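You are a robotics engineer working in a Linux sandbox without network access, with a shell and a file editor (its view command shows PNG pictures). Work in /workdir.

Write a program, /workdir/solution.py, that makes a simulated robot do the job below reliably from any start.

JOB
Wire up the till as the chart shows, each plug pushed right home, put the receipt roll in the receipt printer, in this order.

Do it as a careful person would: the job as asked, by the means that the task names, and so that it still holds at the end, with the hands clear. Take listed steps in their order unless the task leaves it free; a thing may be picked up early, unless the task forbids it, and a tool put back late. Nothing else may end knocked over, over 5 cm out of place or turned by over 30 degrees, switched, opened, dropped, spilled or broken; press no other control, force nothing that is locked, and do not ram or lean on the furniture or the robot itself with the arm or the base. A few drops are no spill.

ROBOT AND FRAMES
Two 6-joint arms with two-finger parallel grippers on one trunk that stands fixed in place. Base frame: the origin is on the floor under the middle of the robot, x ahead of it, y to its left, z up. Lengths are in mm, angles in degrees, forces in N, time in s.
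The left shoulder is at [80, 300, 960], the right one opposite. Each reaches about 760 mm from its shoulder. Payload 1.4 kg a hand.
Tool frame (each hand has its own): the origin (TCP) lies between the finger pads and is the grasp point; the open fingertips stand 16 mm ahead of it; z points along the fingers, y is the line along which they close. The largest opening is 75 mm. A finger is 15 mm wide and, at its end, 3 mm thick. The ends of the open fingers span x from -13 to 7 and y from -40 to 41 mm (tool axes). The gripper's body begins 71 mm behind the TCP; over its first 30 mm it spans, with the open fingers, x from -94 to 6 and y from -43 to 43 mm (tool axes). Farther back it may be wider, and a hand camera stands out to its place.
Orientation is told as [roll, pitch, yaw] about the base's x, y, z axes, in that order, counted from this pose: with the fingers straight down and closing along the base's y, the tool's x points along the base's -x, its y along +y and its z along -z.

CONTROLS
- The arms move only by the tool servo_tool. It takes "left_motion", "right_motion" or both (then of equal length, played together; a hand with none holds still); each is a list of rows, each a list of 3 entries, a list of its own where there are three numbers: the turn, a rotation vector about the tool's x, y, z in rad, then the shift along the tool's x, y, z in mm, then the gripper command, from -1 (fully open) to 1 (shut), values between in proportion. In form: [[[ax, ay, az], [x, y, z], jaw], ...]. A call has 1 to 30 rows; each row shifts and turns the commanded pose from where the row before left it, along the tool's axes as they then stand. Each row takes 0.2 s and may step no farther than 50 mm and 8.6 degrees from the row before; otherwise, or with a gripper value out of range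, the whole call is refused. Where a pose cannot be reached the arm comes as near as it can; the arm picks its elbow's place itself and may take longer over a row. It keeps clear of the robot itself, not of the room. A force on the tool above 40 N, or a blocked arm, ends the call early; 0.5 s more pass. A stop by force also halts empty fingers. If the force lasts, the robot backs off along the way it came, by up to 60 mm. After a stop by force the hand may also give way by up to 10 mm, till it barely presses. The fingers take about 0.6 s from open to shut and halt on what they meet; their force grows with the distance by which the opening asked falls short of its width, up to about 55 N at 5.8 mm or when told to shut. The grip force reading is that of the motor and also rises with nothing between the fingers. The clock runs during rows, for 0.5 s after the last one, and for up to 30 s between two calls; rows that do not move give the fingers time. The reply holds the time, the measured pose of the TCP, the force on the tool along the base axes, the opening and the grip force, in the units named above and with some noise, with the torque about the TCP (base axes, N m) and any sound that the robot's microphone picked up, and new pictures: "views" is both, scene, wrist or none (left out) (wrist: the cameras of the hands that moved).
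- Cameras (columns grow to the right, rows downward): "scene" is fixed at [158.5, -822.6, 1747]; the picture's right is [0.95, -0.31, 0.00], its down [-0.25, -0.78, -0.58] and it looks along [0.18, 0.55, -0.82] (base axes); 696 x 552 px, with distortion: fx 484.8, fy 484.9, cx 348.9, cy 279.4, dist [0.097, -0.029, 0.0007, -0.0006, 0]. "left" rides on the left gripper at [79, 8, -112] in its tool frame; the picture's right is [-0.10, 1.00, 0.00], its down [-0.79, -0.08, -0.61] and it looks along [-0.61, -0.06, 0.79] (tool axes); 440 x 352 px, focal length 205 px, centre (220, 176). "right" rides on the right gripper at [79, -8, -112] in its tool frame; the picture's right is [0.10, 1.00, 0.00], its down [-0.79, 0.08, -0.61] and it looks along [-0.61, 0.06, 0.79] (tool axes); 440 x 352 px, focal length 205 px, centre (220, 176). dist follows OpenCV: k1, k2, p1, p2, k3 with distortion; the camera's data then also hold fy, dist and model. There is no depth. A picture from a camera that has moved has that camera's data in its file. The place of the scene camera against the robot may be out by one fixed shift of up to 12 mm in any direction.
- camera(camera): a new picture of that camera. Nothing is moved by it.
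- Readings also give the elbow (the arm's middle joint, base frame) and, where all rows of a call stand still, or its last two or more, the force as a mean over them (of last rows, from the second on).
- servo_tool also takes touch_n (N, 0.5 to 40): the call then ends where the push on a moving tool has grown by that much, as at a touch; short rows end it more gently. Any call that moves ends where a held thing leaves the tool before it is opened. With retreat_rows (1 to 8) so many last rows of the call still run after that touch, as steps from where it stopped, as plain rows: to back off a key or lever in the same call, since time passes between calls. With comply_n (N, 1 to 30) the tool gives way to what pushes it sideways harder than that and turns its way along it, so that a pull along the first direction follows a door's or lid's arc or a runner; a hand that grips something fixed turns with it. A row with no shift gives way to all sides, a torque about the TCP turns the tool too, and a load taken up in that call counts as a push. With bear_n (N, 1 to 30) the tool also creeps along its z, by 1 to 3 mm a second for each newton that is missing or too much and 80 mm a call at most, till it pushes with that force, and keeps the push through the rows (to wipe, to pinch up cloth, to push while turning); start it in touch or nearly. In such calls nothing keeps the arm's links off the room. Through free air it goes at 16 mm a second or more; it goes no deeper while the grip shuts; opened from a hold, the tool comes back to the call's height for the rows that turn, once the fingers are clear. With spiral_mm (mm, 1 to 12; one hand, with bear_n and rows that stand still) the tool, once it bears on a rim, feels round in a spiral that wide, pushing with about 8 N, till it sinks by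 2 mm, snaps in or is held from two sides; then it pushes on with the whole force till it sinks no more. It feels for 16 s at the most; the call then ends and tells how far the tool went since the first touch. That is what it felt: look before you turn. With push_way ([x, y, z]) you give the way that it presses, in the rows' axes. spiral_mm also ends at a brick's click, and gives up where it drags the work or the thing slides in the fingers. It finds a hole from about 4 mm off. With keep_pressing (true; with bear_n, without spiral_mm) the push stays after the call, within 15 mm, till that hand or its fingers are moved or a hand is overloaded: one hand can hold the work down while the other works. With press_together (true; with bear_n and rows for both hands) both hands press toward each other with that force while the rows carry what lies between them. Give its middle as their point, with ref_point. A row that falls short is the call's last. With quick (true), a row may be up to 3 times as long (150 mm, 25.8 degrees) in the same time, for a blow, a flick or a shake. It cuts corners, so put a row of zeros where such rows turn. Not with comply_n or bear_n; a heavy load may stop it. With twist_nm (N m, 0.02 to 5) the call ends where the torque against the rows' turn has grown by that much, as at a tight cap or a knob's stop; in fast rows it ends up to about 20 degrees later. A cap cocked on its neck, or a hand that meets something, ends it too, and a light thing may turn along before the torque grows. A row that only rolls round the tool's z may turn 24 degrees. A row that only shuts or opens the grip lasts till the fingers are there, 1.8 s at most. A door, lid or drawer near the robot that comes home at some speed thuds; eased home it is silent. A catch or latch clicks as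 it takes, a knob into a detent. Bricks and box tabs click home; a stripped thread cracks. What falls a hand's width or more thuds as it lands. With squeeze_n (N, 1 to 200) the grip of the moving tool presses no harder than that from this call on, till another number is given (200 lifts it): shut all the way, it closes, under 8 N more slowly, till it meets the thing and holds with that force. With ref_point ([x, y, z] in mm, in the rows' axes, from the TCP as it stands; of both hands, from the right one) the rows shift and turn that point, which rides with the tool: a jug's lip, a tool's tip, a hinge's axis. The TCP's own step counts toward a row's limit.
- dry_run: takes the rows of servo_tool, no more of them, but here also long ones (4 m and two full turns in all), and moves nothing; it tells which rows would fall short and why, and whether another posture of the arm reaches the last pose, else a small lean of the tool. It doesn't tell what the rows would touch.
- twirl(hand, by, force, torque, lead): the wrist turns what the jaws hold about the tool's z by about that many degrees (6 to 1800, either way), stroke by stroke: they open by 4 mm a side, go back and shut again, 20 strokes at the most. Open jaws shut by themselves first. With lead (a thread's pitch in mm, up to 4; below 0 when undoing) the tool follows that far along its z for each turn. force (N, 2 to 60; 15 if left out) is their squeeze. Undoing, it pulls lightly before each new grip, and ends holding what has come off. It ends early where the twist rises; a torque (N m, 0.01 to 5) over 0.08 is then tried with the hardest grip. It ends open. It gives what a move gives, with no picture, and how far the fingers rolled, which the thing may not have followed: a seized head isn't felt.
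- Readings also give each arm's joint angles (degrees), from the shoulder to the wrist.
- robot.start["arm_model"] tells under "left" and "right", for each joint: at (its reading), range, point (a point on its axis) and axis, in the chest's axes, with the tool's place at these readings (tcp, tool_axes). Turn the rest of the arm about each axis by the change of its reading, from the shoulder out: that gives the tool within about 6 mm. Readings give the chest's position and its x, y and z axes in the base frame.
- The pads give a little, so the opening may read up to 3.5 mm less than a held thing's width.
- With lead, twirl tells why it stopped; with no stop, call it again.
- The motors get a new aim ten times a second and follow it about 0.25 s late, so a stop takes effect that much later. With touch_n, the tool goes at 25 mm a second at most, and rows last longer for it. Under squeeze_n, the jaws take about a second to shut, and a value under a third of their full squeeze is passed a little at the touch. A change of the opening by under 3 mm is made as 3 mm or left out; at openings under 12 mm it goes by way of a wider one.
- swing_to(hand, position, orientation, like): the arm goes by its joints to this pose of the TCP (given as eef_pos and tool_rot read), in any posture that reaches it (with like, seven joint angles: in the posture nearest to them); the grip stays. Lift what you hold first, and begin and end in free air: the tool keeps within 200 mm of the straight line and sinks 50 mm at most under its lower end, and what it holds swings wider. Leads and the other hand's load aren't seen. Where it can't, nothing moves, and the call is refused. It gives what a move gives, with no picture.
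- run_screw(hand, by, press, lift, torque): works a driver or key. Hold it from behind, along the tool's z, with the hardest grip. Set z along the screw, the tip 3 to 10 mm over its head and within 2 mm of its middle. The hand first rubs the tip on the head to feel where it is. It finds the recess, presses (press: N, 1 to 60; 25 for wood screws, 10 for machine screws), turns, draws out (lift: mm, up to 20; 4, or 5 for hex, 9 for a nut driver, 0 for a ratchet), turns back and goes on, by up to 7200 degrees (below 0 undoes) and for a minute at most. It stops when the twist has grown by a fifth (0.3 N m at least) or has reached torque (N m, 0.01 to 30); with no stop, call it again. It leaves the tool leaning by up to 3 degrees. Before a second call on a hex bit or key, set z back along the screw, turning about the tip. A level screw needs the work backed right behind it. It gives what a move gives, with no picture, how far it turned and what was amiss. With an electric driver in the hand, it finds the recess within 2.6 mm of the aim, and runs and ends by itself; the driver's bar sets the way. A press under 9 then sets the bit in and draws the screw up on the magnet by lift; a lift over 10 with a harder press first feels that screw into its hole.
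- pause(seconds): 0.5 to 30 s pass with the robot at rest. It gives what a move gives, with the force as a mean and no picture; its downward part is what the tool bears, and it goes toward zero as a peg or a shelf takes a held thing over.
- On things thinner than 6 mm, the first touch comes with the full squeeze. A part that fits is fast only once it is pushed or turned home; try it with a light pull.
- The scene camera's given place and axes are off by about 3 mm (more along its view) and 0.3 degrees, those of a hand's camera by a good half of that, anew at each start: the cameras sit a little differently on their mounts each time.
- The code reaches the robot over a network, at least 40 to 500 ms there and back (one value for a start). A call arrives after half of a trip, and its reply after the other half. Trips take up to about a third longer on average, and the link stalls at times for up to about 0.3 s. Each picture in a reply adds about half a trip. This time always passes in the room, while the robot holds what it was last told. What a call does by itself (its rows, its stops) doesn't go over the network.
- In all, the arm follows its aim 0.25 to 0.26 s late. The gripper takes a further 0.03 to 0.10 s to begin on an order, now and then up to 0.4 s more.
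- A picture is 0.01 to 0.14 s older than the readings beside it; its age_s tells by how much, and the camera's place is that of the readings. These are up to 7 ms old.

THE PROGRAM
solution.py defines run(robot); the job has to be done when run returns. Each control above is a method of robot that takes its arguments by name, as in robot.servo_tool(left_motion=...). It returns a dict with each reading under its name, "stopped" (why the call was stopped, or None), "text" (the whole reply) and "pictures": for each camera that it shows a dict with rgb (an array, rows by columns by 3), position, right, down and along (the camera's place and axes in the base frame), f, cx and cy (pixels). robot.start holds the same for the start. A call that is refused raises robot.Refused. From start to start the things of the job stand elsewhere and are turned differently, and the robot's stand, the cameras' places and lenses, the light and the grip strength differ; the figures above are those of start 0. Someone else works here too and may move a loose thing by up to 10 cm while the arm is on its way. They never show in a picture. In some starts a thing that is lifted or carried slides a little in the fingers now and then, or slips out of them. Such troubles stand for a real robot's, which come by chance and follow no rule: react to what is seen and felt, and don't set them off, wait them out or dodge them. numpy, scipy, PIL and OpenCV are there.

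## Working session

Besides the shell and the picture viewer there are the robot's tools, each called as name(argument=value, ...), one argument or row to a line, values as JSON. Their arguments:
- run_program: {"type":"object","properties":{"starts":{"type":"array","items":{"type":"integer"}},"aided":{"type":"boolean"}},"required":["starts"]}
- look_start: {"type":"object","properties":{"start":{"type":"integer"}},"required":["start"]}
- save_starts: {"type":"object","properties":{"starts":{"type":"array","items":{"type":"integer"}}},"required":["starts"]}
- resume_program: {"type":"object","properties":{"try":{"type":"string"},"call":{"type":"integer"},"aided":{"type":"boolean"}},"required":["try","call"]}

Start 0 reads:
time: 0.0
left_eef_pos: [397.9, 300.6, 888.6]
left_tool_rot: [-0.9, -0.3, -0.5]
left_force: [0.2, 0.4, 0.0]
left_moment: [-0.04, -0.01, -0.03]
left_width: 75.0
left_finger_force: 0.0
left_joint angles: [-0.4, 26.4, 0.0, 92.8, 60.5, 89.1, -0.9]
left_elbow: [198.1, 300.9, 1196.0]
right_eef_pos: [250.0, -599.8, 880.0]
right_tool_rot: [0.1, 0.2, -0.9]
right_force: [-0.3, 0.0, -0.4]
right_moment: [0.0, 0.0, 0.01]
right_width: 75.0
right_finger_force: 0.1
right_joint angles: [-52.0, 27.2, 0.0, 93.8, 59.2, 90.1, -51.1]
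right_elbow: [146.8, -411.0, 1195.0]
chest position: [0.1, 0.1, 960.0]
chest axes: [[1.0, 0.0, 0.0], [0.0, 1.0, 0.0], [0.0, 0.0, 1.0]]
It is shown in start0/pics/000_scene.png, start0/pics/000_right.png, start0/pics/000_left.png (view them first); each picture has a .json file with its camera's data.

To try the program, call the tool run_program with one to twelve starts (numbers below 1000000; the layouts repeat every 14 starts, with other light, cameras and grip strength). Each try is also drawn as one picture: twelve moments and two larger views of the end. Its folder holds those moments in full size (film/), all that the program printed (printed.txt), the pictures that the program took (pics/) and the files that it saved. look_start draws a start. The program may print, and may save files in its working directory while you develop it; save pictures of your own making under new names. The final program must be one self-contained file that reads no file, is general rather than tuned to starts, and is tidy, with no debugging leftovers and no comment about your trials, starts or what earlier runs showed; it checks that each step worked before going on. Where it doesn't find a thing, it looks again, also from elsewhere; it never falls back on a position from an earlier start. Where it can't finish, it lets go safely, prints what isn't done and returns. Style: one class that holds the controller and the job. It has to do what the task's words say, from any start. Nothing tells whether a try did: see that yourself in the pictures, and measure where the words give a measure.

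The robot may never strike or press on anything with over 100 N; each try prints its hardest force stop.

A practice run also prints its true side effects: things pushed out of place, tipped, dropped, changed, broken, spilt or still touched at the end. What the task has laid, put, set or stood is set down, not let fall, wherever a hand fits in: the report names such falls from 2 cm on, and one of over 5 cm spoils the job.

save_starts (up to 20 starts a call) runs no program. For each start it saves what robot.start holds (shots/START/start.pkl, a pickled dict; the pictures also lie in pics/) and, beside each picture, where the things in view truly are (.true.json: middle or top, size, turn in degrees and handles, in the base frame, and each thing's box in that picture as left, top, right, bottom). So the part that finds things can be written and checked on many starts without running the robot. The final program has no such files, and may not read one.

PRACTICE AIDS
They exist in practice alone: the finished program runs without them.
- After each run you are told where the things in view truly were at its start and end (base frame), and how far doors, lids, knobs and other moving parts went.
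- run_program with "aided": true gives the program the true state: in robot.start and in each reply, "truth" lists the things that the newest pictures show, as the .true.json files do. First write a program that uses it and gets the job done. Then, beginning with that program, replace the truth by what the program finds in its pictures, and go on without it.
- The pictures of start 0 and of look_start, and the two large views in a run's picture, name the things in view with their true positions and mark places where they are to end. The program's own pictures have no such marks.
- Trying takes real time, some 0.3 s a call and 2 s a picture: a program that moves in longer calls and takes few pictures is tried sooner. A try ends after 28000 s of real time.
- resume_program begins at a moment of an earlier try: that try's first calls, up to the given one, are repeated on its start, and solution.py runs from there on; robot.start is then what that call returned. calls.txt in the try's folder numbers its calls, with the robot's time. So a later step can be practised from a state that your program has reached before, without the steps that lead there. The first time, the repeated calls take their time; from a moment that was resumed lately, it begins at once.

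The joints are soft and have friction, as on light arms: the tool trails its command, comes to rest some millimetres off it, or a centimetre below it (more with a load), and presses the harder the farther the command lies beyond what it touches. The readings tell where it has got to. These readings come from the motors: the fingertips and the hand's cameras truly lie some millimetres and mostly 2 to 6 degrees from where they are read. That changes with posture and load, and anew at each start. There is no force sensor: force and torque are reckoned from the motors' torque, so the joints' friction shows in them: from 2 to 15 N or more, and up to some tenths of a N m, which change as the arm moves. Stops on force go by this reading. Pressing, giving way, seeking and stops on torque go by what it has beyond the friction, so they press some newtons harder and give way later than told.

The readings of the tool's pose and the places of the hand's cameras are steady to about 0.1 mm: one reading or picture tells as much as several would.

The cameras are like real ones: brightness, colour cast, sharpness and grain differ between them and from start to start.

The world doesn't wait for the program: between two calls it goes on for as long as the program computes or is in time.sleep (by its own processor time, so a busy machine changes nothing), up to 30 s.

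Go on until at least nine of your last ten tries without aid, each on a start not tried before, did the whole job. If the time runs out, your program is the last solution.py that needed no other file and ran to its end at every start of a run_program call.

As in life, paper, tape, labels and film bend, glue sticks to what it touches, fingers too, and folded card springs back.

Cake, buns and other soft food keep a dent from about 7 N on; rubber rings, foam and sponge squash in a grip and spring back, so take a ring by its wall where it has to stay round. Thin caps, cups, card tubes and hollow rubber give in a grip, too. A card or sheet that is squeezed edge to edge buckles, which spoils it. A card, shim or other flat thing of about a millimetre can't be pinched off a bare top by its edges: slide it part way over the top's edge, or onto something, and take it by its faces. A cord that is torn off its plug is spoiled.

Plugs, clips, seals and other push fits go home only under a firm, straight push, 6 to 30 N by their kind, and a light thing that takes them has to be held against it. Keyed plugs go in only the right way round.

```bash
cd /workdir; ls -laR . | head -50; cat start0/pics/*.json; nproc; free -g; python3 -c "import cv2, scipy, numpy; print(cv2.__version__, scipy.__version__, numpy.__version__)"
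```

```text
.:
total 16
drwxr-xr-x  4 agent agent 4096 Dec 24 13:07 .
drwxr-xr-x 22 root  root  4096 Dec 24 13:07 ..
drwxr-xr-x  2 agent agent 4096 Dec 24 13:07 pics
drwxr-xr-x  3 agent agent 4096 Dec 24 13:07 start0

./pics:
total 8
drwxr-xr-x 2 agent agent 4096 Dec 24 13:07 .
drwxr-xr-x 4 agent agent 4096 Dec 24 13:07 ..

./start0:
total 12
drwxr-xr-x 3 agent agent 4096 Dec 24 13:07 .
drwxr-xr-x 4 agent agent 4096 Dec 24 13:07 ..
drwxr-xr-x 2 agent agent 4096 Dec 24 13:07 pics

./start0/pics:
total 904
drwxr-xr-x 2 agent agent   4096 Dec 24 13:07 .
drwxr-xr-x 3 agent agent   4096 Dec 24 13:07 ..
-rw-r--r-- 1 agent agent    196 Jan  1  1970 000_left.json
-rw-r--r-- 1 agent agent 207775 Jan  1  1970 000_left.png
-rw-r--r-- 1 agent agent    194 Jan  1  1970 000_right.json
-rw-r--r-- 1 agent agent 217559 Jan  1  1970 000_right.png
-rw-r--r-- 1 agent agent    271 Jan  1  1970 000_scene.json
-rw-r--r-- 1 agent agent 472181 Jan  1  1970 000_scene.png
{"position": [317.9, 311.0, 1001.3], "right": [0.1054, 0.9943, -0.014], "down": [0.7836, -0.0744, 0.6168], "along": [0.6123, -0.0759, -0.787], "f": 205.0, "cx": 220.0, "cy": 176.0, "age_s": 0.052}{"position": [170.7, -605.5, 993.1], "right": [-0.0812, 0.9967, 0.002], "down": [0.7909, 0.0633, 0.6086], "along": [0.6065, 0.051, -0.7935], "f": 205.0, "cx": 220.0, "cy": 176.0, "age_s": 0.035}{"position": [158.5, -822.6, 1747.0], "right": [0.9508, -0.31, 0.0], "down": [-0.2534, -0.7772, -0.576], "along": [0.1785, 0.5477, -0.8174], "f": 484.8, "cx": 348.9, "cy": 279.4, "fy": 484.9, "dist": [0.097, -0.029, 0.0007, -0.0006, 0], "model": "radial", "age_s": 0.103}2
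               total        used        free      shared  buff/cache   available
Mem:               3           0           3           0           0           3
Swap:              0           0           0
4.12.0 1.16.1 2.3.5
```

View /workdir/start0/pics/000_scene.png

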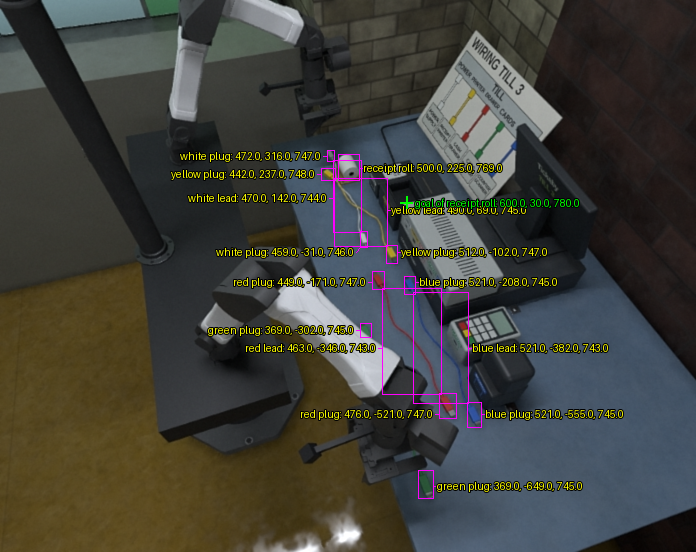

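View /workdir/start0/pics/000_right.png

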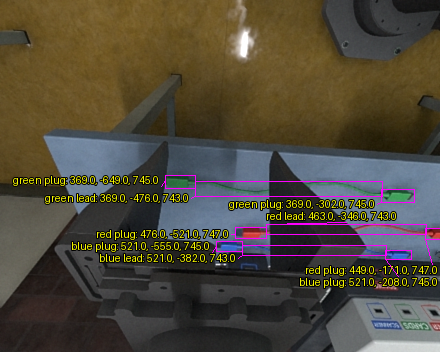

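View /workdir/start0/pics/000_left.png

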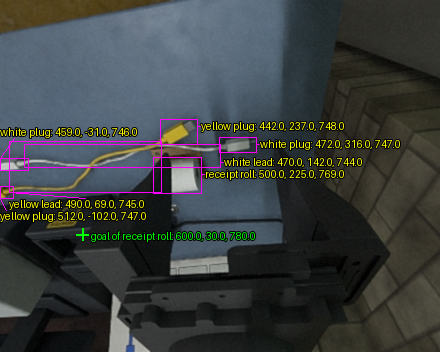

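save_starts(
  starts=[0,1,2,3,4,5,6,7,8,9,10,11,12,13],
)

```text
shots/0: start.pkl, pics/000_scene.true.json, pics/000_right.true.json, pics/000_left.true.json
shots/1: start.pkl, pics/000_scene.true.json, pics/000_right.true.json, pics/000_left.true.json
shots/2: start.pkl, pics/000_scene.true.json, pics/000_right.true.json, pics/000_left.true.json
shots/3: start.pkl, pics/000_scene.true.json, pics/000_right.true.json, pics/000_left.true.json
shots/4: start.pkl, pics/000_scene.true.json, pics/000_right.true.json, pics/000_left.true.json
shots/5: start.pkl, pics/000_scene.true.json, pics/000_right.true.json, pics/000_left.true.json
shots/6: start.pkl, pics/000_scene.true.json, pics/000_right.true.json, pics/000_left.true.json
shots/7: start.pkl, pics/000_scene.true.json, pics/000_right.true.json, pics/000_left.true.json
shots/8: start.pkl, pics/000_scene.true.json, pics/000_right.true.json, pics/000_left.true.json
shots/9: start.pkl, pics/000_scene.true.json, pics/000_right.true.json, pics/000_left.true.json
shots/10: start.pkl, pics/000_scene.true.json, pics/000_right.true.json, pics/000_left.true.json
shots/11: start.pkl, pics/000_scene.true.json, pics/000_right.true.json, pics/000_left.true.json
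shots/12: start.pkl, pics/000_scene.true.json, pics/000_right.true.json, pics/000_left.true.json
shots/13: start.pkl, pics/000_scene.true.json, pics/000_right.true.json, pics/000_left.true.json
```

```bash
cd /workdir; ls -R . | head -80
```

```text
.:
pics
shots
start0

./pics:

./shots:
0
1
10
11
12
13
2
3
4
5
6
7
8
9

./shots/0:
pics
start.pkl

./shots/0/pics:
000_left.json
000_left.png
000_left.true.json
000_right.json
000_right.png
000_right.true.json
000_scene.json
000_scene.png
000_scene.true.json

./shots/1:
pics
start.pkl

./shots/1/pics:
000_left.json
000_left.png
000_left.true.json
000_right.json
000_right.png
000_right.true.json
000_scene.json
000_scene.png
000_scene.true.json

./shots/10:
pics
start.pkl

./shots/10/pics:
000_left.json
000_left.png
000_left.true.json
000_right.json
000_right.png
000_right.true.json
000_scene.json
000_scene.png
000_scene.true.json

./shots/11:
pics
start.pkl

./shots/11/pics:
000_left.json
000_left.png
000_left.true.json
000_right.json
000_right.png
000_right.true.json
000_scene.json
```

```bash
cd /workdir; cat shots/0/pics/000_scene.true.json; echo; python3 -c "
import pickle
d=pickle.load(open('shots/0/start.pkl','rb'))
for k,v in d.items():
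    if k=='pictures':
        for c,p in v.items(): print(c,{a:(b if a!='rgb' else b.shape) for a,b in p.items()})
    else: print(k,repr(v))
"
python3 -c "
import cv2,numpy as np
ims=[cv2.imread(f'shots/{i}/pics/000_scene.png') for i in range(14)]
for k in range(0,14,4):
    g=ims[k:k+4]
    while len(g)<4: g.append(np.zeros_like(ims[0]))
    cv2.imwrite(f'/workdir/pics/m{k}.png',np.vstack([np.hstack(g[:2]),np.hstack(g[2:])]))
"
```

```text
{"time_s": 0.0, "things": [{"name": "white lead", "centre": [470.0, 142.0, 744.0], "corners": [[473.0, 292.0, 749.0], [473.0, 292.0, 749.0], [460.0, -8.0, 746.0], [460.0, -8.0, 746.0]], "top_z": 749.0, "box": [333, 160, 361, 232]}, {"name": "white plug", "centre": [459.0, -31.0, 746.0], "size": [13.0, 13.0, 52.0], "yaw": 177.0, "tilt": 90, "foot_top_z": [740.0, 753.0], "box": [360, 231, 367, 247]}, {"name": "white plug", "centre": [472.0, 316.0, 747.0], "size": [13.0, 13.0, 52.0], "yaw": 1.0, "tilt": 87, "foot_top_z": [739.0, 755.0], "box": [327, 150, 334, 161]}, {"name": "yellow lead", "centre": [490.0, 69.0, 745.0], "corners": [[451.0, 213.0, 749.0], [451.0, 213.0, 749.0], [511.0, -77.0, 747.0], [511.0, -77.0, 747.0]], "top_z": 749.0, "box": [334, 178, 387, 246]}, {"name": "yellow plug", "centre": [512.0, -102.0, 747.0], "size": [16.0, 14.0, 55.0], "yaw": -178.0, "tilt": 90, "foot_top_z": [740.0, 754.0], "box": [386, 245, 397, 263]}, {"name": "yellow plug", "centre": [442.0, 237.0, 748.0], "size": [16.0, 14.0, 55.0], "yaw": 21.0, "tilt": 87, "foot_top_z": [739.0, 756.0], "box": [321, 168, 335, 180]}, {"name": "red lead", "centre": [463.0, -346.0, 743.0], "corners": [[451.0, -196.0, 747.0], [451.0, -196.0, 747.0], [474.0, -495.0, 747.0], [474.0, -495.0, 747.0]], "top_z": 747.0, "box": [382, 288, 441, 394]}, {"name": "red plug", "centre":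 [449.0, -171.0, 747.0], "size": [16.0, 14.0, 55.0], "yaw": 4.0, "tilt": 90, "foot_top_z": [740.0, 754.0], "box": [372, 271, 384, 289]}, {"name": "red plug", "centre": [476.0, -521.0, 747.0], "size": [16.0, 14.0, 55.0], "yaw": -176.0, "tilt": 90, "foot_top_z": [740.0, 754.0], "box": [439, 393, 456, 418]}, {"name": "green lead", "centre": [369.0, -476.0, 743.0], "corners": [[369.0, -326.0, 745.0], [369.0, -326.0, 745.0], [369.0, -626.0, 745.0], [369.0, -626.0, 745.0]], "top_z": 745.0}, {"name": "green plug", "centre": [369.0, -302.0, 745.0], "size": [17.0, 11.0, 51.0], "yaw": 0.0, "tilt": 90, "foot_top_z": [740.0, 751.0], "box": [360, 323, 371, 337]}, {"name": "green plug", "centre": [369.0, -649.0, 745.0], "size": [17.0, 11.0, 51.0], "yaw": 180.0, "tilt": 90, "foot_top_z": [740.0, 751.0], "box": [418, 470, 433, 498]}, {"name": "blue lead", "centre": [521.0, -382.0, 743.0], "corners": [[521.0, -232.0, 745.0], [521.0, -232.0, 745.0], [521.0, -532.0, 745.0], [521.0, -532.0, 745.0]], "top_z": 745.0, "box": [413, 292, 468, 403]}, {"name": "blue plug", "centre": [521.0, -208.0, 745.0], "size": [17.0, 11.0, 51.0], "yaw": 0.0, "tilt": 90, "foot_top_z": [740.0, 751.0], "box": [404, 276, 415, 294]}, {"name": "blue plug", "centre": [521.0, -555.0, 745.0], "size": [17.0, 11.0, 51.0], "yaw": 180.0, "tilt": 90, "foot_top_z": [740.0, 751.0], "box": [467, 402, 481, 427]}, {"name": "receipt roll", "centre": [500.0, 225.0, 769.0], "size": [47.0, 47.0, 57.0], "yaw": 0.0, "tilt": 90, "foot_top_z": [745.0, 792.0], "box": [338, 154, 359, 180]}]}
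stopped None
text 'time: 0.0\nleft_eef_pos: [397.9, 300.6, 888.6]\nleft_tool_rot: [-0.9, -0.3, -0.5]\nleft_force: [0.2, 0.4, 0.0]\nleft_moment: [-0.04, -0.01, -0.03]\nleft_width: 75.0\nleft_finger_force: 0.0\nleft_joint angles: [-0.4, 26.4, 0.0, 92.8, 60.5, 89.1, -0.9]\nleft_elbow: [198.1, 300.9, 1196.0]\nright_eef_pos: [250.0, -599.8, 880.0]\nright_tool_rot: [0.1, 0.2, -0.9]\nright_force: [-0.3, 0.0, -0.4]\nright_moment: [0.0, 0.0, 0.01]\nright_width: 75.0\nright_finger_force: 0.1\nright_joint angles: [-52.0, 27.2, 0.0, 93.8, 59.2, 90.1, -51.1]\nright_elbow: [146.8, -411.0, 1195.0]\nchest position: [0.1, 0.1, 960.0]\nchest axes: [[1.0, 0.0, 0.0], [0.0, 1.0, 0.0], [0.0, 0.0, 1.0]]'
time 0.0
left_eef_pos [397.9, 300.6, 888.6]
left_tool_rot [-0.9, -0.3, -0.5]
left_force [0.2, 0.4, 0.0]
left_moment [-0.04, -0.01, -0.03]
left_width 75.0
left_finger_force 0.0
left_joint angles [-0.4, 26.4, 0.0, 92.8, 60.5, 89.1, -0.9]
left_elbow [198.1, 300.9, 1196.0]
right_eef_pos [250.0, -599.8, 880.0]
right_tool_rot [0.1, 0.2, -0.9]
right_force [-0.3, 0.0, -0.4]
right_moment [0.0, 0.0, 0.01]
right_width 75.0
right_finger_force 0.1
right_joint angles [-52.0, 27.2, 0.0, 93.8, 59.2, 90.1, -51.1]
right_elbow [146.8, -411.0, 1195.0]
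chest position [0.1, 0.1, 960.0]
chest axes [[1.0, 0.0, 0.0], [0.0, 1.0, 0.0], [0.0, 0.0, 1.0]]
scene {'position': array([ 158.5, -822.6, 1747. ]), 'right': array([ 0.9508, -0.31  ,  0.    ]), 'down': array([-0.2534, -0.7772, -0.576 ]), 'along': array([ 0.1785,  0.5477, -0.8174]), 'f': 484.8, 'cx': 348.9, 'cy': 279.4, 'fy': 484.9, 'dist': array([ 0.097 , -0.029 ,  0.0007, -0.0006,  0.    ]), 'model': 'radial', 'age_s': 0.103, 'rgb': (552, 696, 3)}
right {'position': array([ 170.7, -605.5,  993.1]), 'right': array([-0.0812,  0.9967,  0.002 ]), 'down': array([0.7909, 0.0633, 0.6086]), 'along': array([ 0.6065,  0.051 , -0.7935]), 'f': 205.0, 'cx': 220.0, 'cy': 176.0, 'age_s': 0.035, 'rgb': (352, 440, 3)}
left {'position': array([ 317.9,  311. , 1001.3]), 'right': array([ 0.1054,  0.9943, -0.014 ]), 'down': array([ 0.7836, -0.0744,  0.6168]), 'along': array([ 0.6123, -0.0759, -0.787 ]), 'f': 205.0, 'cx': 220.0, 'cy': 176.0, 'age_s': 0.052, 'rgb': (352, 440, 3)}
arm_model {'left': {'at': [-0.41, 26.43, 0.0, 92.8, 60.48, 89.12, -0.87], 'range': [[-148.0, 173.0], [-88.0, 118.0], [0.0, 0.0], [2.0, 175.0], [-88.0, 88.0], [2.0, 178.0], [-118.0, 118.0]], 'point': [[60.0, 300.0, -40.9], [80.0, 300.1, 0.0], [80.0, 300.1, 0.0], [197.5, 301.0, 236.4], [440.6, 302.7, 169.1], [480.5, 303.0, 95.3], [441.2, 302.2, 59.8]], 'axis': [[0.0, 0.0, -1.0], [-0.0072, 1.0, 0.0], [0.0, 0.0, 0.0], [-0.0072, 1.0, 0.0], [-0.0072, 1.0, 0.0], [1.0, 0.0072, 0.005], [-0.0051, 0.0153, 0.9999]], 'slides': [False, False, False, False, False, False, False], 'tcp': [397.8, 300.6, -71.4], 'tool_axes': [[-1.0, 0.008, -0.0052], [0.0081, 0.9999, -0.0153], [0.0051, -0.0153, -0.9999]]}, 'right': {'at': [-52.05, 27.2, 0.0, 93.78, 59.2, 90.13, -51.1], 'range': [[-148.0, 173.0], [-88.0, 118.0], [0.0, 0.0], [2.0, 175.0],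 [-88.0, 88.0], [2.0, 178.0], [-118.0, 118.0]], 'point': [[60.0, -300.0, -40.9], [72.3, -315.8, 0.0], [72.3, -315.8, 0.0], [146.5, -410.9, 234.8], [294.7, -600.9, 160.2], [318.8, -631.9, 86.0], [294.4, -600.7, 50.9]], 'axis': [[0.0, 0.0, 1.0], [0.7885, 0.615, 0.0], [0.0, 0.0, 0.0], [0.7885, 0.615, 0.0], [0.7885, 0.615, 0.0], [-0.615, 0.7885, 0.003], [-0.0037, 0.001, -1.0]], 'slides': [False, False, False, False, False, False, False], 'tcp': [250.0, -599.8, -80.0], 'tool_axes': [[-0.9999, 0.0165, 0.0037], [0.0165, 0.9999, 0.0009], [-0.0037, 0.001, -1.0]]}}
```

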